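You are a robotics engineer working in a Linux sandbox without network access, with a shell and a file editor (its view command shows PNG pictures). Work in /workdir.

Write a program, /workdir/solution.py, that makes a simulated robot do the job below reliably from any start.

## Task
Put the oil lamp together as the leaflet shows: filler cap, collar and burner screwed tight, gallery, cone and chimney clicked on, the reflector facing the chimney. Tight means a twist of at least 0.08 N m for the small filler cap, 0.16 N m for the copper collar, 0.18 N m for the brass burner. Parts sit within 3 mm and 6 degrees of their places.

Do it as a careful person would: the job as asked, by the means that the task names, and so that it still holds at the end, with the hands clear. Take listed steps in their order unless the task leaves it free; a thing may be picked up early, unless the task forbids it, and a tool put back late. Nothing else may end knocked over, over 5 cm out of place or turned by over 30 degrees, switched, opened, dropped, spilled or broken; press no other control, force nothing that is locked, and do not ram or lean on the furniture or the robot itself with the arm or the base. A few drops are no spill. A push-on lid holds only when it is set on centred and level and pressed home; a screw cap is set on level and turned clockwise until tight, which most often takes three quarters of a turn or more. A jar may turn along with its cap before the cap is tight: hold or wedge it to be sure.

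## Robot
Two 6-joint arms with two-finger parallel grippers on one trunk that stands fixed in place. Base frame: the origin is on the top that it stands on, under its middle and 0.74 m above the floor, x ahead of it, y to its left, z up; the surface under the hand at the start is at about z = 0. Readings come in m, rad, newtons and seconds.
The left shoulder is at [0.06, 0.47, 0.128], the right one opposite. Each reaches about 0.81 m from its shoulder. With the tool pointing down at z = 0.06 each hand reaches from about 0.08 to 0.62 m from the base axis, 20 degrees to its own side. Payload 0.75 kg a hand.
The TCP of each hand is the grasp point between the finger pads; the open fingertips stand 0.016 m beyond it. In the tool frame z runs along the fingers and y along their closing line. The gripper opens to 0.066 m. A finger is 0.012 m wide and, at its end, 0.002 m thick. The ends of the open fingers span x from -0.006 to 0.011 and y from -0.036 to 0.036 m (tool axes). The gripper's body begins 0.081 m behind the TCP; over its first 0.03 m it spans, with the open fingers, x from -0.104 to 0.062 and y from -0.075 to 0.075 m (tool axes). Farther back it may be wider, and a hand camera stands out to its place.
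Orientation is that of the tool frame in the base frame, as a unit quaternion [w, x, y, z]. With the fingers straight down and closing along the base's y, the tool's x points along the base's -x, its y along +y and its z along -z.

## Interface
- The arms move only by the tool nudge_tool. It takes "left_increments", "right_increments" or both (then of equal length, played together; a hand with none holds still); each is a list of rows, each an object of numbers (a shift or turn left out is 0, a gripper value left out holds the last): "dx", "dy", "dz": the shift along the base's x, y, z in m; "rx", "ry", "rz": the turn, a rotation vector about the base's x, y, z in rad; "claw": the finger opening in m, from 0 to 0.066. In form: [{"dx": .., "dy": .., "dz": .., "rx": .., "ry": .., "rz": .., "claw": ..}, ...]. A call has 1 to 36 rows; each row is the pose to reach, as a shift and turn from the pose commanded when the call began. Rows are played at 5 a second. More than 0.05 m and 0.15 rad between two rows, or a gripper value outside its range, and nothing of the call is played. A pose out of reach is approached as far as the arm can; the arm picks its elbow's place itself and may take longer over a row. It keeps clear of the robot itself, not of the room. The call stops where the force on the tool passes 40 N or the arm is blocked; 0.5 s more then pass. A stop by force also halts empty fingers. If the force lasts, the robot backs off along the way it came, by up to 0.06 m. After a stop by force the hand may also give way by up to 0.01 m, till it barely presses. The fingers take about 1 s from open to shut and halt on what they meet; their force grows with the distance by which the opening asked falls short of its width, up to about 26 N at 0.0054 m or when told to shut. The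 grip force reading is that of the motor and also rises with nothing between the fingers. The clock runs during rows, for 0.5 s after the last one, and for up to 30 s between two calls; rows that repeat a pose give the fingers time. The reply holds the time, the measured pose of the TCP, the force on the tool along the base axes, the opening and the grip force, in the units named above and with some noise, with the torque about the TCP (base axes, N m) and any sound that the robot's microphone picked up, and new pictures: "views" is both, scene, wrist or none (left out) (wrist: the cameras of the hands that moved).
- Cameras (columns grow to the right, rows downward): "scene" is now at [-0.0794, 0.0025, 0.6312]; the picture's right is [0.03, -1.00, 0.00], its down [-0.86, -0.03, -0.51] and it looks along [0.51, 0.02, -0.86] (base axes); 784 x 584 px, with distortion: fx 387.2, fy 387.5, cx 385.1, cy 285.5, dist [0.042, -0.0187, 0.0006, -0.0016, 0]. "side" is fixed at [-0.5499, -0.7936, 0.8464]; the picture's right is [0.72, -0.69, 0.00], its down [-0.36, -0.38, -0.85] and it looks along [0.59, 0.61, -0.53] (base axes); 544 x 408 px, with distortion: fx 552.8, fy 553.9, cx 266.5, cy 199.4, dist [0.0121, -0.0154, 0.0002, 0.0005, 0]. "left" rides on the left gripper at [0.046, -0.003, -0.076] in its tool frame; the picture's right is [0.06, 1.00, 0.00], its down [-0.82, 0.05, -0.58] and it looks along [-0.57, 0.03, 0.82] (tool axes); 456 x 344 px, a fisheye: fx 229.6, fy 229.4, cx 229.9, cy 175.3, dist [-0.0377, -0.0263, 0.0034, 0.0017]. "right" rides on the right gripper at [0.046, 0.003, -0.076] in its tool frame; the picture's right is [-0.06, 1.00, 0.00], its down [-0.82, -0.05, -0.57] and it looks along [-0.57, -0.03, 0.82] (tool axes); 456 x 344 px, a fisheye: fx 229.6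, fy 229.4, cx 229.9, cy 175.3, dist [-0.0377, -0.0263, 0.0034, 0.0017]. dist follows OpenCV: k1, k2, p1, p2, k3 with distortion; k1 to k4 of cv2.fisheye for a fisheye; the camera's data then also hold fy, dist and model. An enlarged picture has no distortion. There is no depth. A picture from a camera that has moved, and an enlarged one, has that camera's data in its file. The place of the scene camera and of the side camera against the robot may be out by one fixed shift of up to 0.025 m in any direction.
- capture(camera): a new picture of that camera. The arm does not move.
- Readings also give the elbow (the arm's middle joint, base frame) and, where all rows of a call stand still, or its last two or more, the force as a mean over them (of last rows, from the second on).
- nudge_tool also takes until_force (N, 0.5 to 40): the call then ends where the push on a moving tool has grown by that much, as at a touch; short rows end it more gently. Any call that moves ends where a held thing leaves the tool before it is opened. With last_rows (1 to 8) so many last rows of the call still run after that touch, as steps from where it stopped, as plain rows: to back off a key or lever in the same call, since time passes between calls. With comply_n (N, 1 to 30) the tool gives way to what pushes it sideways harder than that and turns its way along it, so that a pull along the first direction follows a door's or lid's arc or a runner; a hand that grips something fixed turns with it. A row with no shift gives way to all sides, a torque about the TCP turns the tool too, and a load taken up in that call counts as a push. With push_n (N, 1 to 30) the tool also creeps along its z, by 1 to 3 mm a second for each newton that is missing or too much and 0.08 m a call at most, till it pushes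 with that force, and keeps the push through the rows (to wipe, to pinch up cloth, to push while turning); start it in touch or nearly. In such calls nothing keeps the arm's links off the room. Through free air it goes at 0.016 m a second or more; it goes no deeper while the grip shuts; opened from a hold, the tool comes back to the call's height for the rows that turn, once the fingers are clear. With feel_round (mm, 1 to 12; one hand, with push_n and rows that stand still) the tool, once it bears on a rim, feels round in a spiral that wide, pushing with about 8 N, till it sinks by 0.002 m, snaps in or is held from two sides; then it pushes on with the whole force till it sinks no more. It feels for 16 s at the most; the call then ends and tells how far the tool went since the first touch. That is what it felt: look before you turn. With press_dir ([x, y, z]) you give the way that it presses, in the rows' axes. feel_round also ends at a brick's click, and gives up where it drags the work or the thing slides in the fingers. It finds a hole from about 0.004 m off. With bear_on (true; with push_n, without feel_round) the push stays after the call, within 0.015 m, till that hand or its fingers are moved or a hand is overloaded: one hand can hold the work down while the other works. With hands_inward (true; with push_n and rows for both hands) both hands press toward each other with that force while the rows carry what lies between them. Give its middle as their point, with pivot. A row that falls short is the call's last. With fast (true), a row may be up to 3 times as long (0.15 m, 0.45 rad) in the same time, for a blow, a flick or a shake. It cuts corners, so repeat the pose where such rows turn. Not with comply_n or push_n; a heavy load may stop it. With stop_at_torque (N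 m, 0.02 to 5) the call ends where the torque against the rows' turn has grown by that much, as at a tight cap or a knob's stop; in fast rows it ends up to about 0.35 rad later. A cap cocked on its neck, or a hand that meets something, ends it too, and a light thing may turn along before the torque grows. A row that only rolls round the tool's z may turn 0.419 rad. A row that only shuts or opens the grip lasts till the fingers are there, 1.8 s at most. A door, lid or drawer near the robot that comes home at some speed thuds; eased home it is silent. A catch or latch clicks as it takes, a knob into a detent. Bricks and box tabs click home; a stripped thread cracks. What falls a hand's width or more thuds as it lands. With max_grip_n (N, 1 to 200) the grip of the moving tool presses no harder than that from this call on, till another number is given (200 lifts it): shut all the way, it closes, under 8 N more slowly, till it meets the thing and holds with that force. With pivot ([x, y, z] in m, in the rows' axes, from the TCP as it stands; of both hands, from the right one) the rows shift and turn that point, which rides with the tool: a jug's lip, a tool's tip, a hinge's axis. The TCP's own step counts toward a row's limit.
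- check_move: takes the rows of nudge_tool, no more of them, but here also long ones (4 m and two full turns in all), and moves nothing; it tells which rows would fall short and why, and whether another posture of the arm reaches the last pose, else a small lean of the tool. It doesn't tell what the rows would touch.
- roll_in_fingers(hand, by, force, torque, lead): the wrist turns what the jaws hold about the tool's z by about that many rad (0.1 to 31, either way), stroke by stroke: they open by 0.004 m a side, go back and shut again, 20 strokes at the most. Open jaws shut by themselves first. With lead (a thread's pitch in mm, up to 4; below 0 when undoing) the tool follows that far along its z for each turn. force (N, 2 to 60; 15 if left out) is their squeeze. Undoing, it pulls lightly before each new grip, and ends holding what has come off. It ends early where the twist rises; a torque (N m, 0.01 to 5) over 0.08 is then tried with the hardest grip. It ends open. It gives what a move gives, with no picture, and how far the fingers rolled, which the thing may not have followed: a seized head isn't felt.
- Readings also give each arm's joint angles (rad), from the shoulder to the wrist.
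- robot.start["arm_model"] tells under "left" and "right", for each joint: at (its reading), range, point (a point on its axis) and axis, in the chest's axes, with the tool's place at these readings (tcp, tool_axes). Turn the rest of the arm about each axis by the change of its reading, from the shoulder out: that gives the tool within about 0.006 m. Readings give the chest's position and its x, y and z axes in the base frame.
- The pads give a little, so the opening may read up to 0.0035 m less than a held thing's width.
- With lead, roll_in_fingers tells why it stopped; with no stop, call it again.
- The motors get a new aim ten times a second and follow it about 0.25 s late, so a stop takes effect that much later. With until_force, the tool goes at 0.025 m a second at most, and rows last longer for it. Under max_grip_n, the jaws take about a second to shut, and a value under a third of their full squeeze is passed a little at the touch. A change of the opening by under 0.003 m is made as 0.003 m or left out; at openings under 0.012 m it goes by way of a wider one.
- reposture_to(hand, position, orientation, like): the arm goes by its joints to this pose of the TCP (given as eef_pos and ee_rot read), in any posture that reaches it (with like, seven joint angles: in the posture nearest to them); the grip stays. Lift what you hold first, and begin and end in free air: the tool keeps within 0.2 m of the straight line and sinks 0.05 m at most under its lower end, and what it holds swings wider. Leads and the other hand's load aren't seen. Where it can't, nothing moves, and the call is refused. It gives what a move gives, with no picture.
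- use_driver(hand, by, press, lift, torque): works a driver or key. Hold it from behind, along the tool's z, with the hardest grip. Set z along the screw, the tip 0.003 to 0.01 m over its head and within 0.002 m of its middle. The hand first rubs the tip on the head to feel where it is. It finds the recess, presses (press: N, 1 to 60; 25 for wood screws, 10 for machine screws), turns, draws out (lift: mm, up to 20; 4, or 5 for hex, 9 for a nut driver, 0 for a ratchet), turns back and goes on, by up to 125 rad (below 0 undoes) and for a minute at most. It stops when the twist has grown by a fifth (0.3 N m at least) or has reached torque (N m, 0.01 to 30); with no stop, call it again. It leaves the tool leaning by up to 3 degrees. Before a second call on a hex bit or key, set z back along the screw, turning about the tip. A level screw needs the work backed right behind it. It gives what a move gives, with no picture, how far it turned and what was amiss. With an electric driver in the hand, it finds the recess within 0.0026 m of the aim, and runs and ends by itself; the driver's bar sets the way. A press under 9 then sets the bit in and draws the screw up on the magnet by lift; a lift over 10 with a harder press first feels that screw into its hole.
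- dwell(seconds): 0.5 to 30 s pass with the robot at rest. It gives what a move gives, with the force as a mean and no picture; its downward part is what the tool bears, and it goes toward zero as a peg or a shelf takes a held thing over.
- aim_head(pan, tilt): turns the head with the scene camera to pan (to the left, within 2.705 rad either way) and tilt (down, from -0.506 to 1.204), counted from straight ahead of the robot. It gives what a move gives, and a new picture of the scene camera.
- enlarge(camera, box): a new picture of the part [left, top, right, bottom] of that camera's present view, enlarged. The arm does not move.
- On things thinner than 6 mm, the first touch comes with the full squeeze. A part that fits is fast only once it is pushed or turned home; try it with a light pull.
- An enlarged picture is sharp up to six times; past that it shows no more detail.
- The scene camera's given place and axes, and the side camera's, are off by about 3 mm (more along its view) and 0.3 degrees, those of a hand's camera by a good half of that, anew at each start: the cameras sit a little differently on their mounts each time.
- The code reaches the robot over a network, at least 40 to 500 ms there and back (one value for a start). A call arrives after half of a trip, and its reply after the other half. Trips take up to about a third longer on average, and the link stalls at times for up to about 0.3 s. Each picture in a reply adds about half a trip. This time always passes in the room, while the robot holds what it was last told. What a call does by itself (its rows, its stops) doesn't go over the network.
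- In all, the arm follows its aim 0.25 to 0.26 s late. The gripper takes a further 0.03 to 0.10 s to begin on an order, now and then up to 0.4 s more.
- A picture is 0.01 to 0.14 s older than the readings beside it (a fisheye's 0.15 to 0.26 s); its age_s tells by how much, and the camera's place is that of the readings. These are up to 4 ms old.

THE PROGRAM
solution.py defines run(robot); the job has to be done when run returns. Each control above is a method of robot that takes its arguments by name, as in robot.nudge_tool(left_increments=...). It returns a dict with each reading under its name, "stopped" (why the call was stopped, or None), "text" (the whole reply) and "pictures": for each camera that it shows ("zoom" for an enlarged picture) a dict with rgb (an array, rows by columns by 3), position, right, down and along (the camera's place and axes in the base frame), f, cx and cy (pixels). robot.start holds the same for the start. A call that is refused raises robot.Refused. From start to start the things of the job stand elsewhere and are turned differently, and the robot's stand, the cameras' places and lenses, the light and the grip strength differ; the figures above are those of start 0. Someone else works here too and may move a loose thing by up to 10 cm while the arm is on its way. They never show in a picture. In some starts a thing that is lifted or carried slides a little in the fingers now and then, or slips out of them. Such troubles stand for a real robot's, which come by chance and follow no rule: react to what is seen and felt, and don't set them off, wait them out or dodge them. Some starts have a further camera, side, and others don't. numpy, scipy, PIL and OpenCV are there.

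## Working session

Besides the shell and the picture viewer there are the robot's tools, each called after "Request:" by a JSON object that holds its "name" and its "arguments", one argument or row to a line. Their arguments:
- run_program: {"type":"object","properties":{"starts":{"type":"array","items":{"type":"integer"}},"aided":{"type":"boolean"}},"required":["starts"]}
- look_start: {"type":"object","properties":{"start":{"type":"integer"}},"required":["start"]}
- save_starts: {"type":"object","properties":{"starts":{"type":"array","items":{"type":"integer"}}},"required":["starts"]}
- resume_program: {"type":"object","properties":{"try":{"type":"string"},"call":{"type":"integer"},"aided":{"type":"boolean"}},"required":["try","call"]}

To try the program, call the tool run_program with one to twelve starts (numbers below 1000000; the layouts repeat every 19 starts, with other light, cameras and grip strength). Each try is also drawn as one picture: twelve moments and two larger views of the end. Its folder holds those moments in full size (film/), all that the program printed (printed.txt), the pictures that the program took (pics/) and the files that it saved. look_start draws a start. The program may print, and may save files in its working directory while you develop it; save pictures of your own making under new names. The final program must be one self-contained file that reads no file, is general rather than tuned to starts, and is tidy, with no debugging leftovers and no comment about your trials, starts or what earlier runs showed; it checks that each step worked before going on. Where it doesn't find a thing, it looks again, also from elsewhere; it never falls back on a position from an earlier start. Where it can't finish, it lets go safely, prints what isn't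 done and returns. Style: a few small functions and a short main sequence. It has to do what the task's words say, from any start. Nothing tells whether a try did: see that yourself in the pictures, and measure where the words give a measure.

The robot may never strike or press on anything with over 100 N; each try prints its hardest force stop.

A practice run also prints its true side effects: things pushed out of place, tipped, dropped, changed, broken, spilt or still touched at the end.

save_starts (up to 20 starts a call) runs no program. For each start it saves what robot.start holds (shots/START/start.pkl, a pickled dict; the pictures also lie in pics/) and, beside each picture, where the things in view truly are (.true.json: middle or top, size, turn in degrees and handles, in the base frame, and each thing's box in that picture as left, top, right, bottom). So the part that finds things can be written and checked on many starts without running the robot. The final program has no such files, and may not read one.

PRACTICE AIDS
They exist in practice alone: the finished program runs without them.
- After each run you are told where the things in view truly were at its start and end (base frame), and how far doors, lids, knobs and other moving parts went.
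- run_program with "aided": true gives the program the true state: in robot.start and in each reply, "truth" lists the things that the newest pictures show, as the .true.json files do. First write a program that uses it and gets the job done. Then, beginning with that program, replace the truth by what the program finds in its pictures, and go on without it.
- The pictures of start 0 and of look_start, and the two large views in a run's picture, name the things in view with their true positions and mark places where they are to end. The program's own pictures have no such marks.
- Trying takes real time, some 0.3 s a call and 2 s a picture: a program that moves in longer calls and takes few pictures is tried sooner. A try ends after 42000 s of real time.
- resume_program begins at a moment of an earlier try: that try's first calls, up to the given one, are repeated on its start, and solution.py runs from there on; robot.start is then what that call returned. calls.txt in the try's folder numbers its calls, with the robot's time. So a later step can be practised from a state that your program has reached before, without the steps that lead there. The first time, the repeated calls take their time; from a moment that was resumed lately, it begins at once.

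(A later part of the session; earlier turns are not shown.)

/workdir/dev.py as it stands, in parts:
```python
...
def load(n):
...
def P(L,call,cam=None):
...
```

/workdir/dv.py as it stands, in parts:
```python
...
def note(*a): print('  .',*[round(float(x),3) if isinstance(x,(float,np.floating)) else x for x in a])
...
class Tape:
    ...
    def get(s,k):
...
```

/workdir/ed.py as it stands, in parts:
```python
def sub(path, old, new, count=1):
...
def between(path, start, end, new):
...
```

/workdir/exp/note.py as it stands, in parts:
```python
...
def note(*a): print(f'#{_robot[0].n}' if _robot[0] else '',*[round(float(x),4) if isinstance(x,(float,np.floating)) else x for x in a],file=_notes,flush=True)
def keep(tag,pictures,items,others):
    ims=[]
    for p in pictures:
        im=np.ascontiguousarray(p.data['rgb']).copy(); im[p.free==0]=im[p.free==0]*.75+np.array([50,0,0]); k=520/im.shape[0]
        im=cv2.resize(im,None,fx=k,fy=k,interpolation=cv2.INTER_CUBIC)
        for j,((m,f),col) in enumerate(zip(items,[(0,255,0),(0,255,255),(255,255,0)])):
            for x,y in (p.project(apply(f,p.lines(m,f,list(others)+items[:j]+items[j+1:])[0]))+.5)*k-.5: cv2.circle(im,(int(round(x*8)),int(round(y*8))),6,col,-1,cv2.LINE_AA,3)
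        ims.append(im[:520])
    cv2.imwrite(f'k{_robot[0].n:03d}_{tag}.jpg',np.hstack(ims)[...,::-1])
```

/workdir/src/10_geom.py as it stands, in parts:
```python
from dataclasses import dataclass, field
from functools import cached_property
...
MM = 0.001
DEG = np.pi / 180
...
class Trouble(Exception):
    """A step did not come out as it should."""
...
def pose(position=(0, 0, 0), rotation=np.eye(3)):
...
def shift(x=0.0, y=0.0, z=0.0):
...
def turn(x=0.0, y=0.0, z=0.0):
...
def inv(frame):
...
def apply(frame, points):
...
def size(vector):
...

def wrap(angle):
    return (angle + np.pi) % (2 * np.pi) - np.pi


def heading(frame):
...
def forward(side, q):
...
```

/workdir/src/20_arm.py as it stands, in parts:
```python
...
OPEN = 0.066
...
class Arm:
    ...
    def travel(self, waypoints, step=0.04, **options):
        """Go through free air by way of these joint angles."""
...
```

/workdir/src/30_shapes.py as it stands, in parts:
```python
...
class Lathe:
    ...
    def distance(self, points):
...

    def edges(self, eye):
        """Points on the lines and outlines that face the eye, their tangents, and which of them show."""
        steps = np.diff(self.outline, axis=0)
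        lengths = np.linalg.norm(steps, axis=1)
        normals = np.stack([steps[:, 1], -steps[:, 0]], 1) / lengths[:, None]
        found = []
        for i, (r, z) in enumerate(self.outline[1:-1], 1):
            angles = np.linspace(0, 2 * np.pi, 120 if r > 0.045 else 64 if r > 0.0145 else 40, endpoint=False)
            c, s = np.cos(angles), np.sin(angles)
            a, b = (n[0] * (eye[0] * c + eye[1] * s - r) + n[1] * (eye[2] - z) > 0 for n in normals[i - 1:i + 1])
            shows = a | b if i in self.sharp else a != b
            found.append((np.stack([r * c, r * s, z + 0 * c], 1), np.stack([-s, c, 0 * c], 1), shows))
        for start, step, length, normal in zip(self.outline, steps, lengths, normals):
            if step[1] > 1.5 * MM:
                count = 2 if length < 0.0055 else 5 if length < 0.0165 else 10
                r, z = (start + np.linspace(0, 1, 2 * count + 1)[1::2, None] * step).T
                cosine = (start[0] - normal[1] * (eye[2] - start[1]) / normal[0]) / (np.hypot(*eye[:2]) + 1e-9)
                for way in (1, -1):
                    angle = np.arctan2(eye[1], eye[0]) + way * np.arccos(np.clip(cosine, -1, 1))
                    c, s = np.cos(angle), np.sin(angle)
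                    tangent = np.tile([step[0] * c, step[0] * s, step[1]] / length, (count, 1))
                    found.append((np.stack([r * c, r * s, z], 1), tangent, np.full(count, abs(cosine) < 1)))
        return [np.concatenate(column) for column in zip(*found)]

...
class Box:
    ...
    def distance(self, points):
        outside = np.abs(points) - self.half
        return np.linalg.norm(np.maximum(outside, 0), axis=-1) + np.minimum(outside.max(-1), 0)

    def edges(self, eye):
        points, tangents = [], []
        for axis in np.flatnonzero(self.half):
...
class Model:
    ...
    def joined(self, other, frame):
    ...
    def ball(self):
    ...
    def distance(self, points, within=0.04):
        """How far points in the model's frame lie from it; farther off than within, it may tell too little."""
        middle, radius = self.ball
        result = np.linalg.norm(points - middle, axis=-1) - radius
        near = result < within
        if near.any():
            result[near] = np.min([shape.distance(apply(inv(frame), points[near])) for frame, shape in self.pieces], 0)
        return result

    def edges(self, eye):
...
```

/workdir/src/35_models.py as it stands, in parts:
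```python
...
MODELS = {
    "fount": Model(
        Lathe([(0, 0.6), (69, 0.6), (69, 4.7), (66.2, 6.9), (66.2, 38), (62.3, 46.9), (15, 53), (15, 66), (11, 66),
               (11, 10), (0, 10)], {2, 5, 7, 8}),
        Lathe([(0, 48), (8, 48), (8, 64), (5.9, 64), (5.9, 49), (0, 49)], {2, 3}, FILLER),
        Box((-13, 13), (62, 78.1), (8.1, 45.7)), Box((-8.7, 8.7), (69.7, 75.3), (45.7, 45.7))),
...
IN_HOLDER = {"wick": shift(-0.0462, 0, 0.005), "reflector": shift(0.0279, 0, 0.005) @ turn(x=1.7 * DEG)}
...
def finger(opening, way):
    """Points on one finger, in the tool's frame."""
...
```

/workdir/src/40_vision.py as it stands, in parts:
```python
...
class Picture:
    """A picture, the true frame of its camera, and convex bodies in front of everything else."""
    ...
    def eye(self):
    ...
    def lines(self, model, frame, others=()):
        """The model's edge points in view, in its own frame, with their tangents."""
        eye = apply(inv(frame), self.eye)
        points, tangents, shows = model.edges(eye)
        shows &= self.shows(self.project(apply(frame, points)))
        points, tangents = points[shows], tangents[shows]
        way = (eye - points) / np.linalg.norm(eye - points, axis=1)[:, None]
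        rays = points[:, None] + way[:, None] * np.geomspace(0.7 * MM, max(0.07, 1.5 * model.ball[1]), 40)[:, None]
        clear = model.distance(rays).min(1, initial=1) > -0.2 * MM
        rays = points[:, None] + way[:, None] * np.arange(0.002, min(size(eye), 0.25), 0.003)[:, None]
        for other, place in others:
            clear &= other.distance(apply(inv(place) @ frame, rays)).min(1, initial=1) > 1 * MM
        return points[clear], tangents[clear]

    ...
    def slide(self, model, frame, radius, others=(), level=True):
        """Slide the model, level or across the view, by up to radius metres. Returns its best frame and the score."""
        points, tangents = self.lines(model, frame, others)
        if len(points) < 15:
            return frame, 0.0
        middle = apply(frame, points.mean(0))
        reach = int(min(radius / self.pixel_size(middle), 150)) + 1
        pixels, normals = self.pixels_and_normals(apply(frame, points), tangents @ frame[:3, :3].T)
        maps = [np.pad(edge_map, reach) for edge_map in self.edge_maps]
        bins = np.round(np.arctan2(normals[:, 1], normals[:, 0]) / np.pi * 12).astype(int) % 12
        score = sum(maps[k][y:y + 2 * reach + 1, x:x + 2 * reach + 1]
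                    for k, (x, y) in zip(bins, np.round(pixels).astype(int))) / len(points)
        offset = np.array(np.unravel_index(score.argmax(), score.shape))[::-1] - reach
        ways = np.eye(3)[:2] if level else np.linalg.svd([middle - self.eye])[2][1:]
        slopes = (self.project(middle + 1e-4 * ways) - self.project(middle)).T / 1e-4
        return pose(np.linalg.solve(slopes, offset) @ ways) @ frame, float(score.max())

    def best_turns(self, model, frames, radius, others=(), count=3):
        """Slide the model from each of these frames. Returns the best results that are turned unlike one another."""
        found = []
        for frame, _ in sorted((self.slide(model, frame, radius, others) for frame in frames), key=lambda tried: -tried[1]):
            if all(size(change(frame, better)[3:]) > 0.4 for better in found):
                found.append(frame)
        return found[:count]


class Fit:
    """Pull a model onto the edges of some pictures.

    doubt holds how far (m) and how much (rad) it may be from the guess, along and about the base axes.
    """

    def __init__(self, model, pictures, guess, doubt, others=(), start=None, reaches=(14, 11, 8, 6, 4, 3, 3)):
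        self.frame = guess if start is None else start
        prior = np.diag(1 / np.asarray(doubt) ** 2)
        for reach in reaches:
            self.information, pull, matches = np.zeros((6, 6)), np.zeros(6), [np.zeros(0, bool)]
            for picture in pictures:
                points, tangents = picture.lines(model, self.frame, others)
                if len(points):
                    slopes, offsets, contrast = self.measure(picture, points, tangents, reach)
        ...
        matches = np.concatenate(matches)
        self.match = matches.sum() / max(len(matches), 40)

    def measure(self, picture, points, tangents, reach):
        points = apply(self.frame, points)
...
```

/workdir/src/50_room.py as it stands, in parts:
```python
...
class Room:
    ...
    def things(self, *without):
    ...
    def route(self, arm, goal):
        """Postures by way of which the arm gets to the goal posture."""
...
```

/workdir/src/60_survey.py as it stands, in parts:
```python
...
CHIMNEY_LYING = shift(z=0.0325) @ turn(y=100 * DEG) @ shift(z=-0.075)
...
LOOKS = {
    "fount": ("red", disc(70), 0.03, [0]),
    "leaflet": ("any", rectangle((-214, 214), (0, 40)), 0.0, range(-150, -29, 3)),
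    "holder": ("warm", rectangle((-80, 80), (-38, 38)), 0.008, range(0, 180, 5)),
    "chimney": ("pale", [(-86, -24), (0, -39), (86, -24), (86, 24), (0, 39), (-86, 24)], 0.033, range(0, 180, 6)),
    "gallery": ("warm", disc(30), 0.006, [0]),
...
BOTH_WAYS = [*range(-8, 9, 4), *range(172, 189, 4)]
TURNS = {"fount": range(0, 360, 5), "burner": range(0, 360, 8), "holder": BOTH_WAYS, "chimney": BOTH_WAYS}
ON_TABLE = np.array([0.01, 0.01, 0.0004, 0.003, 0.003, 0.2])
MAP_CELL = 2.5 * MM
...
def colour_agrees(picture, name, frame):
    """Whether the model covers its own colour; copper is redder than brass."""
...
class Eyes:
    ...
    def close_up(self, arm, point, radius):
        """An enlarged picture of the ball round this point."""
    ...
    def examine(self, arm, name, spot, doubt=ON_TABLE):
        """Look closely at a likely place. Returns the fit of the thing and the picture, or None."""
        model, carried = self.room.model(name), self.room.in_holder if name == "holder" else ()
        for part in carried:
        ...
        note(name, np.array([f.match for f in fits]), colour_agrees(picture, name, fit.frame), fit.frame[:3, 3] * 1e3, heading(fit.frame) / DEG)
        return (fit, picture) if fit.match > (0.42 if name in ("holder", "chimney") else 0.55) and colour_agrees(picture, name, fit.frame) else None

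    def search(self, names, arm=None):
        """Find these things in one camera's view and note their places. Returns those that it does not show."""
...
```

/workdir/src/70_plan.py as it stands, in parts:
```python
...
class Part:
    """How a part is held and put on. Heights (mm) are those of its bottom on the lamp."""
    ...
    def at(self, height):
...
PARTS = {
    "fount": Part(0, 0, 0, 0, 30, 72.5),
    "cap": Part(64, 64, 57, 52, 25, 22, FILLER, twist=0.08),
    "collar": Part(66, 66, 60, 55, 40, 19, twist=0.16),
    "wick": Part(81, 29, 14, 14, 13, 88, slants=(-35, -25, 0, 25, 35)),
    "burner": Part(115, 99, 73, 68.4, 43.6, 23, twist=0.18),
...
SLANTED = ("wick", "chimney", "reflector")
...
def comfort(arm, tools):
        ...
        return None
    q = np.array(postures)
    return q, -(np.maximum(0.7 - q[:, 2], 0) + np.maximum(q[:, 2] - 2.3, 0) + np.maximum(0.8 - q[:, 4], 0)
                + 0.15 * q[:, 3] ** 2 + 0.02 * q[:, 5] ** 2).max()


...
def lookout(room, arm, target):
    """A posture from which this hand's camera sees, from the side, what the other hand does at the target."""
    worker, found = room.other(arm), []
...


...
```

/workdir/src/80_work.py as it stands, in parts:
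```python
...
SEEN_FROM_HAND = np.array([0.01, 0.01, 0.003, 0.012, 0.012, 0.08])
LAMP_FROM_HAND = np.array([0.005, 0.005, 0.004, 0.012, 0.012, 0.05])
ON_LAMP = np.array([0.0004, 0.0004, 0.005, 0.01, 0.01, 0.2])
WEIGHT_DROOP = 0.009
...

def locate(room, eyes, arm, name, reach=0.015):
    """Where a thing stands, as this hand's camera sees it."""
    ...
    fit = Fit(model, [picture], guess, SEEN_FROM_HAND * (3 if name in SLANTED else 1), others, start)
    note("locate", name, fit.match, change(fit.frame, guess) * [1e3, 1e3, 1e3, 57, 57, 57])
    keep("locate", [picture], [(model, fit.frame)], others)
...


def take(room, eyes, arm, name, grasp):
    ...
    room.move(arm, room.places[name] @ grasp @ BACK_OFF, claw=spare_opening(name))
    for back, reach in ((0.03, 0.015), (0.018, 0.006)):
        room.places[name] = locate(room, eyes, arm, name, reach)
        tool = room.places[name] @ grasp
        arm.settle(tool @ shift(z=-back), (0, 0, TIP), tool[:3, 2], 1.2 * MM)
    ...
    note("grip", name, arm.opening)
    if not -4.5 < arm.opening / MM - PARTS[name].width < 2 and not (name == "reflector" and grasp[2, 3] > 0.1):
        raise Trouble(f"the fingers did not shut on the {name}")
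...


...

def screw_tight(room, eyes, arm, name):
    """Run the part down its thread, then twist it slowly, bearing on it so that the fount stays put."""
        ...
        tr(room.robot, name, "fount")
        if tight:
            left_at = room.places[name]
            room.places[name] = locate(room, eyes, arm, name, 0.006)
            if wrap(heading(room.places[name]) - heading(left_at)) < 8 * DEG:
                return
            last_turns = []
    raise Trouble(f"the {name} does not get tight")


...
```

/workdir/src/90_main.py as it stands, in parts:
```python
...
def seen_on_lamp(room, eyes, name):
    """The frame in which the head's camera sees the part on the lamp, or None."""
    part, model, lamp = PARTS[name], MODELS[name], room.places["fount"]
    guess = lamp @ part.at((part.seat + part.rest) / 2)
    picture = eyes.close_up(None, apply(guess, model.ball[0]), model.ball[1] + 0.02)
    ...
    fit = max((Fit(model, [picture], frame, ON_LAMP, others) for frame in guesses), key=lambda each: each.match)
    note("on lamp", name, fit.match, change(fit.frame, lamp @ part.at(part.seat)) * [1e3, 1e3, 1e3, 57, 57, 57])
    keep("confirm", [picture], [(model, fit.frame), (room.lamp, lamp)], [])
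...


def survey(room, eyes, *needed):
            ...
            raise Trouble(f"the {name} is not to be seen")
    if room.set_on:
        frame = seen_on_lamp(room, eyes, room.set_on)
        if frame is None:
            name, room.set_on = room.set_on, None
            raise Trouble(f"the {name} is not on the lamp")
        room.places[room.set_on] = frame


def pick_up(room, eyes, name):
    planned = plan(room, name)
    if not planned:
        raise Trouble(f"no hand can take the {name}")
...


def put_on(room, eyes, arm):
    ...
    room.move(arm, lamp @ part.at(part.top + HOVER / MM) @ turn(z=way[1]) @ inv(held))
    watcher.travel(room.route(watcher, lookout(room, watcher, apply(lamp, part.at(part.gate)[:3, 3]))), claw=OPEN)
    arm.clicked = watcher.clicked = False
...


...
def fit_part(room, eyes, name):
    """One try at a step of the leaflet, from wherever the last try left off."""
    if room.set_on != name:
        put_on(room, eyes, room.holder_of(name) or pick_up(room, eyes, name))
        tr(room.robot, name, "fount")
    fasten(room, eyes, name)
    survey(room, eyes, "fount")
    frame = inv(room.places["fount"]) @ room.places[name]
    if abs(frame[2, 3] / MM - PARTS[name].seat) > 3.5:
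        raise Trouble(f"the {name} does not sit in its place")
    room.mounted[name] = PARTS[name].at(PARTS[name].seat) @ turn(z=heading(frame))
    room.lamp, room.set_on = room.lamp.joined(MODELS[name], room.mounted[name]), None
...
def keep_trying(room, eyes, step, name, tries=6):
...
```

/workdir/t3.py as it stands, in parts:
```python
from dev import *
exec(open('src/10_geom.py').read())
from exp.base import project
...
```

```bash
cd /workdir; cat > /tmp/p.py <<'E'
from ed import *
sub('src/10_geom.py','def wrap(','''def sizes(vectors):
    return np.sqrt(np.einsum("...i,...i", vectors, vectors))


def wrap(''')
between('src/30_shapes.py','        outside = np.abs(points) - self.half','    def edges(self, eye):\n        points, tangents = [], []','''        outside = np.abs(points) - self.half
        deepest = np.maximum(np.maximum(outside[..., 0], outside[..., 1]), outside[..., 2])
        return sizes(np.maximum(outside, 0)) + np.minimum(deepest, 0)

''')
sub('src/30_shapes.py','np.linalg.norm(points - middle, axis=-1) - radius','sizes(points - middle) - radius')
between('src/30_shapes.py','        if near.any():','        return result','''        if near.any():
            points = points[near]
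            result[near] = np.min([shape.distance(apply(inv(frame), points)) for frame, shape in self.pieces], 0)
''')
sub('src/40_vision.py','clear = model.distance(rays).min','clear = model.distance(rays, 0).min')
sub('src/40_vision.py','other.distance(apply(inv(place) @ frame, rays)).min(1, initial=1) > 1 * MM','other.distance(apply(inv(place) @ frame, rays), 2 * MM).min(1, initial=1) > 1 * MM')
# a line out of sight counts for nothing, a missing one against
sub('src/40_vision.py','''for k, (x, y) in zip(bins, np.round(pixels).astype(int))) / len(points)''','''for k, (x, y) in zip(bins, np.round(pixels).astype(int))) - 0.2 * len(points)''')
sub('src/40_vision.py','''        self.match = matches.sum() / max(len(matches), 40)
''','''        self.match = matches.sum() / max(len(matches), 40)
        self.support = matches.sum() - 0.4 * len(matches)
''')
sub('src/40_vision.py','''

class Fit:''','''

def best_fit(model, picture, guesses, radius, doubt, others, count=3):
    """The fit with the most support from among guesses that differ in their turn."""
    fits = [Fit(model, [picture], pose(guesses[0][:3, 3], start[:3, :3]), doubt, others, start)
            for start in picture.best_turns(model, guesses, radius, others)[:count]]
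    return max(fits, key=lambda fit: fit.support)


class Fit:''')
sub('src/40_vision.py','others=(), count=3):\n        """Slide the model from','others):\n        """Slide the model from')
sub('src/40_vision.py','return found[:count]','return found')
between('src/60_survey.py','        model, carried =','        return (fit, picture)','''        room, model, carried = self.room, self.room.model(name), {}
        if name == "holder":
            carried = {part: IN_HOLDER[part] for part in room.in_holder}
        elif name == "fount" and room.set_on:
            carried = {room.set_on: PARTS[room.set_on].at(PARTS[room.set_on].seat)}
        for part, frame in carried.items():
            model = model.joined(MODELS[part], frame)
        rest = CHIMNEY_LYING if name == "chimney" else np.eye(4)
        picture = self.close_up(arm, apply(spot @ rest, model.ball[0]), model.ball[1] + 0.02)
        guesses = [spot @ turn(z=degrees * DEG) @ rest for degrees in TURNS.get(name, [0])]
        fit = best_fit(model, picture, guesses, 0.018, doubt, room.things(name, "leaflet", *carried), 4)
        note("  seen", name, fit.match, colour_agrees(picture, name, fit.frame), fit.frame[:3, 3] * 1e3, heading(fit.frame) / DEG)
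''')
sub('src/60_survey.py','"burner": range(0, 360, 8)','"burner": range(0, 360, 5)')
sub('src/60_survey.py','ON_TABLE = np.array([0.01, 0.01,','ON_TABLE = np.array([0.03, 0.03,')
between('src/80_work.py','def locate(','    note("locate"','''def locate(room, eyes, arm, name, reach=0.015, turns=(0,)):
    """Where a thing stands, as this hand's camera sees it."""
    model, guess = room.model(name), room.places[name]
    others = room.things(name, "leaflet")
    picture = eyes.close_up(arm, apply(guess, [0, 0, model.ball[0][2]]), model.ball[1] + size(model.ball[0][:2]) + reach)
    guesses = [guess @ turn(z=degrees * DEG) for degrees in turns]
    fit = best_fit(model, picture, guesses, reach, SEEN_FROM_HAND * (3 if name in SLANTED else 1), others)
''')
sub('src/80_work.py','''    for back, reach in ((0.03, 0.015), (0.018, 0.006)):
        room.places[name] = locate(room, eyes, arm, name, reach)
''','''    for back, reach, turns in ((0.03, 0.015, range(-60, 61, 4) if name == "burner" else [0]), (0.018, 0.006, [0])):
        room.places[name] = locate(room, eyes, arm, name, reach, turns)
''')
sub('src/80_work.py','if not -4.5 < arm.opening','if not -6.5 < arm.opening')
sub('src/70_plan.py','Part(81, 29, 14, 14, 13, 88,','Part(81, 29, 14, 14, 13, 91.5,')
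between('src/80_work.py','        if tight:\n','    raise Trouble(f"the {name} does not get tight")','''        if tight:
            if sits_tight(room, eyes, arm, name):
                return
            last_turns = []
''')
sub('src/80_work.py','def screw_tight(','''def sits_tight(room, eyes, arm, name):
    """Whether the part is down on its seat, and has not sprung back as the fingers left it."""
    left_at = room.places[name]
    room.places[name] = locate(room, eyes, arm, name, 0.006, range(-8, 100, 4) if name == "burner" else [0])
    lamp = locate(room, eyes, arm, "fount", 0.015, range(-30, 11, 4))
    height = (inv(lamp) @ room.places[name])[2, 3] / MM
    note("SEAT", name, height - PARTS[name].seat, wrap(heading(room.places[name]) - heading(left_at)) / DEG)
    return height < PARTS[name].seat + 3 and wrap(heading(room.places[name]) - heading(left_at)) < 8 * DEG


def screw_tight(''')
sub('src/70_plan.py','"""A posture from which this hand\'s camera sees, from the side, what the other hand does at the target."""','"""The way to a posture from which this hand\'s camera sees, from the side, what the other hand does at the target."""')
sub('src/70_plan.py','''            return q
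    raise Trouble(f"the {arm.name} hand has no place''','''            with suppress(Trouble):
                return room.route(arm, q)
    raise Trouble(f"the {arm.name} hand has no place''')
sub('src/10_geom.py','from dataclasses','from contextlib import suppress\nfrom dataclasses')
sub('src/90_main.py','watcher.travel(room.route(watcher, lookout(room, watcher, apply(lamp, part.at(part.gate)[:3, 3]))), claw=OPEN)','watcher.travel(lookout(room, watcher, apply(lamp, part.at(part.gate)[:3, 3])), claw=OPEN)')
between('src/90_main.py','    guess = lamp @ part.at((part.seat','    note("on lamp"','''    guess, others = lamp @ part.at(part.seat), [(room.lamp, lamp)]
    picture = eyes.close_up(None, apply(guess, model.ball[0]), model.ball[1] + 0.02)
    guesses = [guess @ turn(z=degrees * DEG) for degrees in (TURNS[name] if name == "burner" else [0])]
    fit = best_fit(model, picture, guesses, 0.004, ON_LAMP, others)
''')
sub('src/80_work.py','ON_LAMP = np.array([0.0004, 0.0004, 0.005, 0.01, 0.01, 0.2])','ON_LAMP = np.array([0.001, 0.001, 0.002, 0.01, 0.01, 0.2])')
between('src/90_main.py','    if room.set_on:\n        frame = seen_on_lamp','def pick_up(','''    if room.set_on:
        name, frame = room.set_on, seen_on_lamp(room, eyes, room.set_on)
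        if frame is not None:
            room.places[name] = frame
        elif name in LOOKS and not eyes.search([name]):
            room.set_on = None
        else:
            raise Trouble(f"the {name} is not to be seen")


''')
between('src/90_main.py','    frame = inv(room.places["fount"]) @ room.places[name]','    room.mounted[name] =','''    if room.set_on != name:
        raise Trouble(f"the {name} is not on the lamp")
    frame = inv(room.places["fount"]) @ room.places[name]
''')
open('src/90_main.py','a').write('')
E
python /tmp/p.py; cat >> exp/note.py <<'E'
E
sed -i 's/keep_trying(room,eyes,fit_part,name,3)/keep_trying(room,eyes,fit_part,name,4)/' exp/e20.py; sh mk.sh e20
cat > t16.py <<'E'
from dv import *
import time
# the knob cases again
for run,ck,ks in (('runs/041_start2','wick',(482,484,519,521,469)),('runs/041_start14','wick',(526,528,461))):
    L=load(run); st=pickle.load(open(f'{run}/ck_{ck}.pkl','rb')); A={a['name']:a for a in st['arms']}
    lamp=MODELS['fount']
    for n,f in st['room']['mounted'].items(): lamp=lamp.joined(MODELS[n],f)
    F=st['room']['places']['fount']
    for k in ks:
        hand=[kw for n,_,kw,r in L if n==k][0]['camera']; r=[r for n,_,_,r in L if n<=k and hand+'_eef_pos' in r][-1]; q=np.array(r[hand+'_joint angles'])[[0,1,3,4,5,6]]; a=A[hand]
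        tool=forward(a['side'],q+a['offsets']); p=Picture(P(L,k),tool@a['mount'],[apply(tool,finger(r[hand+'_opening'],w)) for w in (1,-1)])
        t=time.time(); fit=best_fit(MODELS['burner'],p,[F@shift(z=.071)@turn(z=d*DEG) for d in range(0,360,4)],.008,SEEN_FROM_HAND,[(lamp,F)])
        T=[t for n,_,_,r in L if n<=k for t in r.get('truth',[]) if t['name']=='brass burner'][-1]
        print(k,round(fit.match,2),round(heading(fit.frame)/DEG),T['yaw'],round(time.time()-t,1))
E
python t16.py
```

```text
482 0.87 -37 -37.0 1.0
484 0.78 -37 -37.0 1.0
519 0.9 -19 -19.0 1.0
521 0.82 -19 -19.0 1.1
469 0.65 53 53.0 1.1
526 0.9 -5 -5.0 1.0
528 0.85 -4 -5.0 1.0
461 0.78 -93 -94.0 1.0
```

```bash
cd /workdir && ls && wc -l src/*.py exp/e20.py exp/note.py exp/log.py && cat mk.sh tb.sh && cat exp/e20.py exp/note.py exp/log.py
```

```text
__pycache__
c1.py
c2.pkl
c2.py
c3.py
c4.py
c5.py
c6.py
c7.py
c8.py
c9.py
cal.py
d1.pkl
d1.py
d2.py
d3.py
dev.py
dv.py
ed.py
exp
mk.sh
mont.py
pics
prof.py
runs
sh.pkl
shots
solution.py
src
start0
t1.py
t10.py
t11.py
t12.py
t13.py
t14.py
t15.py
t16.py
t2.py
t3.py
t4.py
t5.py
t6.py
t7.py
t8.py
t9.py
tb.sh
truth0.pkl
v
  135 src/10_geom.py
  157 src/20_arm.py
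  119 src/30_shapes.py
   59 src/35_models.py
  160 src/40_vision.py
  124 src/50_room.py
  162 src/60_survey.py
  107 src/65_calib.py
  163 src/70_plan.py
  237 src/80_work.py
  125 src/90_main.py
   16 exp/e20.py
   13 exp/note.py
   46 exp/log.py
 1623 total
# usage: mk.sh eN [checkpoint file]
cat src/*.py exp/note.py exp/log.py exp/$1.py > solution.py
if [ -n "$2" ]; then python -c "
import base64,pickle,sys
b=open('$2','rb').read(); print('resume at call',pickle.loads(b)['n'],file=sys.stderr); print('CKPT=',base64.b64encode(b))" >> solution.py; fi
python -m py_compile solution.py
# usage: tb.sh run start [before] [max]
grep -v " settle " runs/$1_start$2/notes.txt | grep -m ${4:-1} -B ${3:-8} TROUBLE | cut -c1-170
def run(robot):
    robot=Log(robot)
    if CKPT:
        room,eyes,more=restore(robot)
        for a in room.arms: a.take(robot.start) if a.name+'_force' in robot.start else None
        survey(room,eyes,'fount')
    else:
        room=Room(robot); eyes=Eyes(room)
        calibrate(room,eyes); ckpt(room,eyes,'calib')
    try:
        if not room.mounted: keep_trying(room,eyes,set_out,'fount'); tr(robot,'fount'); ckpt(room,eyes,'fount')
        for name in list(PARTS)[1:]:
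            if name not in room.mounted:
                keep_trying(room,eyes,fit_part,name,4); tr(robot,name,'fount'); ckpt(room,eyes,name)
        print('DONE')
    except Trouble as t: print('GAVE UP',t)


_notes=open('notes.txt','w'); _robot=[None]; _kept=[0]
def note(*a): print(f'#{_robot[0].n}' if _robot[0] else '',*[round(float(x),4) if isinstance(x,(float,np.floating)) else x for x in a],file=_notes,flush=True)
def keep(tag,pictures,items,others):
    ims=[]
    for p in pictures:
        im=np.ascontiguousarray(p.data['rgb']).copy(); im[p.free==0]=im[p.free==0]*.75+np.array([50,0,0]); k=520/im.shape[0]
        im=cv2.resize(im,None,fx=k,fy=k,interpolation=cv2.INTER_CUBIC)
        for j,((m,f),col) in enumerate(zip(items,[(0,255,0),(0,255,255),(255,255,0)])):
            for x,y in (p.project(apply(f,p.lines(m,f,list(others)+items[:j]+items[j+1:])[0]))+.5)*k-.5: cv2.circle(im,(int(round(x*8)),int(round(y*8))),6,col,-1,cv2.LINE_AA,3)
        ims.append(im[:520])
    cv2.imwrite(f'k{_robot[0].n:03d}_{tag}.jpg',np.hstack(ims)[...,::-1])


import pickle, base64, time
np.set_printoptions(precision=2,suppress=True,linewidth=200)
CKPT=None
class Log:
    def __init__(s,robot):
        s.r=robot; s.start=robot.start; s.Refused=robot.Refused; s.n=0; s.T={}; _robot[0]=s
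        s.f=open('log.pkl','wb'); s.save('start',{},robot.start)
    def save(s,name,kw,rep):
        d=dict(rep); s.last=rep
        if 'truth' in rep:
            s.T.update({t['name'].split()[-1]:t for t in rep['truth'] if not(t['name']=='leaflet' and abs(t['centre'][1])>.5)})
        d['pictures']={c:{k:(v if k!='rgb' else cv2.imencode('.png',v)[1]) for k,v in p.items()} for c,p in rep.get('pictures',{}).items()}
        pickle.dump((s.n,name,kw,d),s.f); s.f.flush()
        if name=='nudge_tool':
            ex={k:v for k,v in rep.items() if not k.startswith(('left_','right_','chest','head')) and k not in('text','truth','pictures','time_s') and v is not None and 'joints allow' not in k}
            if ex: note('!!',str({k:v for k,v in ex.items() if not k.startswith('stopped in')})[:120])
    def __getattr__(s,name):
        fn=getattr(s.r,name)
        def call(**kw):
            s.n+=1
            rep=fn(**kw); s.save(name,kw,rep); return rep
        return call
def show(A,t=''):
    r=A.reply; n=A.name
    note(t,'p',A.tool[:3,3]*1000,'F',A.force,'M',A.moment,'op',A.opening,'q6 %.3f'%A.read[5])
def tr(robot,*names):
    if not robot.T: return
    robot.capture(camera='scene')
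    for n in names: t=robot.T[n]; note('   T',n,t['centre'],t['yaw'],t['tilt'],{k:v for k,v in t.items() if k not in('name','centre','yaw','tilt','size','foot_top_z')} or '')
def small(d): return dict(d,rgb=d['rgb'].shape)
def big(d): return dict(d,rgb=np.zeros(d['rgb'],np.uint8))
def ckpt(room,eyes,tag,**more):
    st=dict(n=_robot[0].n,more=more,room={k:v for k,v in vars(room).items() if k not in('robot','arms','lamp')},eyes=dict(head=small(eyes.head),head_frame=eyes.head_frame),
      arms=[{k:(small(v) if k=='lens' else v) for k,v in vars(a).items() if k not in('robot','reply')} for a in room.arms])
    pickle.dump(st,open(f'ck_{tag}.pkl','wb')); note('CKPT',tag)
def restore(robot):
    st=pickle.loads(base64.b64decode(CKPT)); robot.n=st['n']
    room=Room.__new__(Room); room.set_on=None; vars(room).update(st['room']); room.robot=robot; room.arms=[]
    for d in st['arms']:
        a=Arm.__new__(Arm); vars(a).update(d); a.robot=robot; a.lens=big(d['lens']); a.reply={}; a.clicked=getattr(a,'clicked',False); room.arms.append(a)
    room.lamp=MODELS['fount']
    for n,f in room.mounted.items(): f[2,3]=PARTS[n].seat*MM; room.lamp=room.lamp.joined(MODELS[n],f)
    eyes=Eyes.__new__(Eyes); eyes.room=room; eyes.robot=robot; eyes.head=big(st['eyes']['head']); eyes.head_frame=st['eyes']['head_frame']
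    return room,eyes,st['more']
```

```bash
cd /workdir && cat src/10_geom.py src/20_arm.py
```

```text
from contextlib import suppress
from dataclasses import dataclass, field
from functools import cached_property
from itertools import product

import cv2
import numpy as np
from scipy.optimize import least_squares
from scipy.sparse.csgraph import dijkstra
from scipy.spatial.distance import cdist
from scipy.spatial.transform import Rotation

MM = 0.001
DEG = np.pi / 180
UP = np.array([0.0, 0.0, 1.0])


class Trouble(Exception):
    """A step did not come out as it should."""


# ---------------------------------------------------------------- poses

def pose(position=(0, 0, 0), rotation=np.eye(3)):
    out = np.eye(4)
    out[:3, :3], out[:3, 3] = rotation, position
    return out


def shift(x=0.0, y=0.0, z=0.0):
    return pose((x, y, z))


def turn(x=0.0, y=0.0, z=0.0):
    return pose(rotation=cv2.Rodrigues(np.array([x, y, z], float))[0])


def inv(frame):
    return pose(-frame[:3, :3].T @ frame[:3, 3], frame[:3, :3].T)


def apply(frame, points):
    return np.asarray(points) @ frame[:3, :3].T + frame[:3, 3]


def change(new, old):
    """The shift and rotation vector, along the base axes, from one pose to another."""
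    return np.r_[new[:3, 3] - old[:3, 3], Rotation.from_matrix(new[:3, :3] @ old[:3, :3].T).as_rotvec()]


def changed(frame, step):
    return pose(frame[:3, 3] + step[:3], turn(*step[3:])[:3, :3] @ frame[:3, :3])


def size(vector):
    return float(np.linalg.norm(vector))


def sizes(vectors):
    return np.sqrt(np.einsum("...i,...i", vectors, vectors))


def wrap(angle):
    return (angle + np.pi) % (2 * np.pi) - np.pi


def heading(frame):
    return np.arctan2(frame[1, 0], frame[0, 0])


def lean(frame):
    return np.arccos(np.clip(frame[2, 2], -1, 1))


def standing(x, y, yaw=0.0, z=0.0):
    return shift(x, y, z) @ turn(z=yaw)


# ---------------------------------------------------------------- kinematics

UPPER_ARM, FOREARM, HAND_LENGTH, ELBOW_SET = 0.306, 0.3, 0.1998, 0.1959
JOINT_LOW = np.array([-3.054, -1.815, 0.035, -3.054, -1.832, -3.054])
JOINT_HIGH = np.array([3.054, 1.221, 3.106, 3.054, 2.199, 3.054])


def shoulder(side):
    """side is 1 for the left arm and -1 for the right one."""
    return np.array([0.06, 0.47 * side, 0.128])


def links(side, q):
    """The frames of the upper arm, the forearm and the tool."""
    upper = pose(shoulder(side)) @ turn(z=-side * q[0]) @ turn(y=q[1] + ELBOW_SET)
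    fore = upper @ shift(z=UPPER_ARM) @ turn(y=q[2] - ELBOW_SET)
    wrist = fore @ shift(z=FOREARM) @ turn(z=-side * q[3]) @ turn(y=q[4])
    return upper, fore, wrist @ turn(z=-side * q[5]) @ shift(z=HAND_LENGTH)


def forward(side, q):
    return links(side, q)[2]


def jacobian(side, q, point=(0, 0, 0)):
    here = forward(side, q) @ pose(point)
    return np.stack([change(forward(side, q + d) @ pose(point), here) for d in np.eye(6) * 1e-4], 1) / 1e-4


def inverse(side, tool, margin=0.1):
    """The joint angles of a tool pose, elbow up, or None where a joint would be too near its end."""
    to_wrist = tool[:3, 3] - HAND_LENGTH * tool[:3, 2] - shoulder(side)
    span = size(to_wrist)
    if not 0.1 < span < UPPER_ARM + FOREARM - 0.1 * margin:
        return None
    azimuth = np.arctan2(to_wrist[1], to_wrist[0])
    pitch = np.arccos(to_wrist[2] / span)
    upper = pitch - np.arccos((UPPER_ARM ** 2 + span ** 2 - FOREARM ** 2) / (2 * UPPER_ARM * span))
    fore = pitch + np.arccos((FOREARM ** 2 + span ** 2 - UPPER_ARM ** 2) / (2 * FOREARM * span))
    m = (turn(z=azimuth) @ turn(y=fore)).T @ tool
    q = np.array([-side * azimuth, upper - ELBOW_SET, fore - upper + ELBOW_SET, -side * np.arctan2(m[1, 2], m[0, 2]),
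                  lean(m), -side * np.arctan2(m[2, 1], -m[2, 0])])
    inside = (q > JOINT_LOW + margin).all() and (q < JOINT_HIGH - margin).all()
    return q if inside and q[4] > 3 * margin else None


def gravity_load(side, q):
    """The torque of the arm's own weight on each joint, roughly."""
    upper, fore, tool = links(side, q)
    wrist = apply(tool, [0, 0, -HAND_LENGTH])
    weights = [(apply(upper, [0, 0, 0.15]), 8.0), (apply(fore, [0, 0, 0.15]), 9.0), (apply(tool, [0, 0, -0.11]), 8.5)]
    bend = np.cross(fore[:3, 2], tool[:3, 2])
    joints = [(upper[:3, 3], upper[:3, 1], 0), (fore[:3, 3], upper[:3, 1], 1),
              (wrist, -side * fore[:3, 2], 2), (wrist, bend / (size(bend) + 1e-9), 2)]
    load = [sum(np.cross(at - origin, -weight * UP) @ axis for at, weight in weights[first:])
            for origin, axis, first in joints]
    return np.r_[0.0, load, 0.0]


# ---------------------------------------------------------------- the arms

OPEN = 0.066
BACK_OFF = shift(z=-0.05)
SAG = np.array([0, 2.3, 2.3, 12, 5, 0]) * 1e-3           # rad of droop for each N m of load
DEAD_BAND = np.array([2.7, 12, 7, 3, 2.7, 5]) * 1e-3     # rad that a joint trails its command by friction
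RUN_UP = np.array([9, 36, 32, 9, 20, 12]) * 1e-3         # rad that surely take a joint through its friction
GIVE = np.array([12.5, 3.8, 3.7, 24, 13.5, 110]) * 1e-3  # rad that a joint yields to each N m


class Arm:
    """One arm. Its poses are true ones: the readings with the calibrated joint offsets added."""

    def __init__(self, robot, name):
        self.robot, self.name, self.side = robot, name, 1 if name == "left" else -1
        self.offsets = np.zeros(6)
        self.bias = np.zeros(6)          # what the commands have lately needed beyond the known droop
        self.way = np.zeros(6)           # the side from which each joint came at the last exact move
        self.clicked = False             # whether a click has been heard since this was last cleared
        self.take(robot.start)
        self.command = self.aim_for(self.q)
        self.lens = robot.start["pictures"][name]
        self.mount = inv(self.tool) @ camera_frame(self.lens)
        self.load = None                 # the name of the held thing and its frame in the tool's

    def take(self, reply):
        self.reply = reply
        self.angles = list(reply[self.name + "_joint angles"])
        angles = np.delete(self.angles, 2)
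        miss = np.r_[reply[self.name + "_eef_pos"] - forward(self.side, angles)[:3, 3], 0, 0, 0]
        rows = jacobian(self.side, angles)[:3]
        self.read = angles + rows.T @ np.linalg.solve(rows @ rows.T + 0.01 * np.eye(3), miss[:3])
        self.opening = reply[self.name + "_opening"]
        self.force = np.array(reply.get(self.name + "_mean force", reply[self.name + "_force"]))
        self.moment = np.array(reply[self.name + "_moment"])
        self.clicked |= any(sound in str(reply.get("heard")) for sound in ("snap", "click"))

    @property
    def q(self):
        return self.read + self.offsets

    @property
    def tool(self):
        return forward(self.side, self.q)

    def aim_for(self, q):
        """The command that takes the joints to q, friction aside."""
        return q - self.offsets - SAG * gravity_load(self.side, q) + self.bias

    def play(self, commands, claw=None, may_stop=False, **options):
        """Send joint commands as rows. Returns whether all of them were played."""
        commands, done = list(commands), True
        while commands and done:
            batch, commands = commands[:36], commands[36:]
            start = forward(self.side, self.command)
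            rows = [dict(zip(("dx", "dy", "dz", "rx", "ry", "rz"), change(forward(self.side, q), start).tolist()))
                    for q in batch]
            if claw is not None:
                rows = [dict(row, claw=float(claw)) for row in rows]
            self.take(self.robot.nudge_tool(**{self.name + "_increments": rows}, **options))
            self.command = batch[-1]
            done = self.reply["stopped"] is None and not any("out of reach" in key for key in self.reply)
        if not done:
            self.command = self.read.copy()
            if "left the tool" in str(self.reply["stopped"]):
                self.load, may_stop = None, False
            if not may_stop:
                raise Trouble(f"the {self.name} hand was stopped: {self.reply['stopped'] or 'out of reach'}")
        return done

    def restate(self):
        """Give the motors their command outright: at first, and after a stop, it is known only roughly."""
        tool = forward(self.side, self.command)
        self.take(self.robot.reposture_to(hand=self.name, position=tool[:3, 3].tolist(), like=self.angles,
                                          orientation=np.roll(Rotation.from_matrix(tool[:3, :3]).as_quat(), 1).tolist()))

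    def ramp(self, start, end, step):
        """Joint commands from start to end, with the tool going step metres a row at most."""
        count = 1
        while True:
            path = [start + (end - start) * k / count for k in range(count + 1)]
            tools = [forward(self.side, q) for q in path]
            moves = np.array([change(b, a) for a, b in zip(tools, tools[1:])])
            need = max(np.linalg.norm(moves[:, :3], axis=1).max() / step, np.linalg.norm(moves[:, 3:], axis=1).max() / 0.14)
            if need <= 1:
                return path[1:]
            count = max(count + 1, int(count * need))

    def joints_for(self, tool):
        q = inverse(self.side, tool, margin=0.02)
        if q is None:
            raise Trouble(f"the {self.name} arm does not reach a pose")
        return q

    def settle(self, tool, point=(0, 0, 0), onward=-UP, within=0.7 * MM):
        """Go exactly to a pose. Each joint comes in the way that it will go onward, so its friction stays the same."""
        q = self.joints_for(tool)
        rates = np.linalg.solve(jacobian(self.side, q), np.r_[onward, 0, 0, 0])
        self.way = np.where(rates < -0.15, -1, 1)
        run_up = self.way * np.maximum(0.016 * np.abs(rates), RUN_UP)
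        for gain in (0.8, 0.6, 0.5, 0.4):
            end = self.aim_for(q) + self.way * DEAD_BAND
            self.play(self.ramp(self.command, end - run_up, 0.008) + [end - k * run_up for k in (1, 0.8, 0.6, 0.45, 0.3, 0.15, 0, 0)])
            self.bias += gain * (q - self.q)
            miss = apply(tool, point) - apply(self.tool, point)
            note("   settle", miss * 1000)
            if size(miss - 0.7 * (miss @ onward) * onward) < within:
                return

    def advance(self, tool, onward=-UP, step=0.003):
        """Go along a straight line to a pose. What stops the hand meets a push of about a newton a millimetre."""
        length = change(tool, self.tool)[:3] @ onward
        path = [self.joints_for(pose(-left * onward) @ tool) for left in np.linspace(length, 0, int(abs(length) / step) + 2)]
        rates = (path[-1] - path[0]) / (abs(length) + 1e-6)
        self.way = np.where(np.abs(rates) > 0.15, np.sign(rates), self.way)
        commands = [self.aim_for(q) + self.way * DEAD_BAND for q in path[1:]]
        self.play(self.ramp(self.command, commands[0], 1.5 * step) + commands[1:] + commands[-1:])

    def press(self, newtons):
        """Bear straight down on what the hand holds or touches, and ease every other push off it."""
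        excess = np.r_[self.force - newtons * UP, self.moment]
        end = self.command + GIVE * (jacobian(self.side, self.q).T @ excess)
        self.play(self.ramp(self.command, end, 0.004) + [end] * 3)

    def wrist_room(self, way):
        """How far the wrist can still roll, clockwise (1) or back (-1)."""
        return JOINT_HIGH[5] - 0.12 + way * self.side * self.read[5]

    def twist(self, angle, step, **options):
        """Roll the wrist, clockwise as the hand looks. Returns whether it got there."""
        count, steps = int(abs(angle) / step) + 1, np.eye(6)[5] * -self.side * angle
        return self.play([self.command + steps * k / count for k in range(1, count + 1)], may_stop=True, **options)

    def lift(self, height):
        self.advance(shift(z=height) @ self.tool, UP, 0.005)

    def back_off(self):
        self.advance(self.tool @ BACK_OFF, -self.tool[:3, 2], 0.007)

    def glide(self, tool, step=0.02):
        """Go to a pose in a straight line."""
        start, way = self.tool, change(tool, self.tool)
        count = int(max(size(way[:3]) / 0.02, size(way[3:]) / 0.14)) + 1
        self.travel([self.joints_for(changed(start, way * k / count)) for k in range(1, count + 1)], step)

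    def travel(self, waypoints, step=0.04, **options):
        """Go through free air by way of these joint angles."""
        path, start = [], self.command
        for q in waypoints:
            end = self.aim_for(q)
            path, start = path + self.ramp(start, end, step), end
        self.play(path + [start], **options)

    def grip(self, width):
        self.play([self.command] * 2, claw=min(width, OPEN))
```

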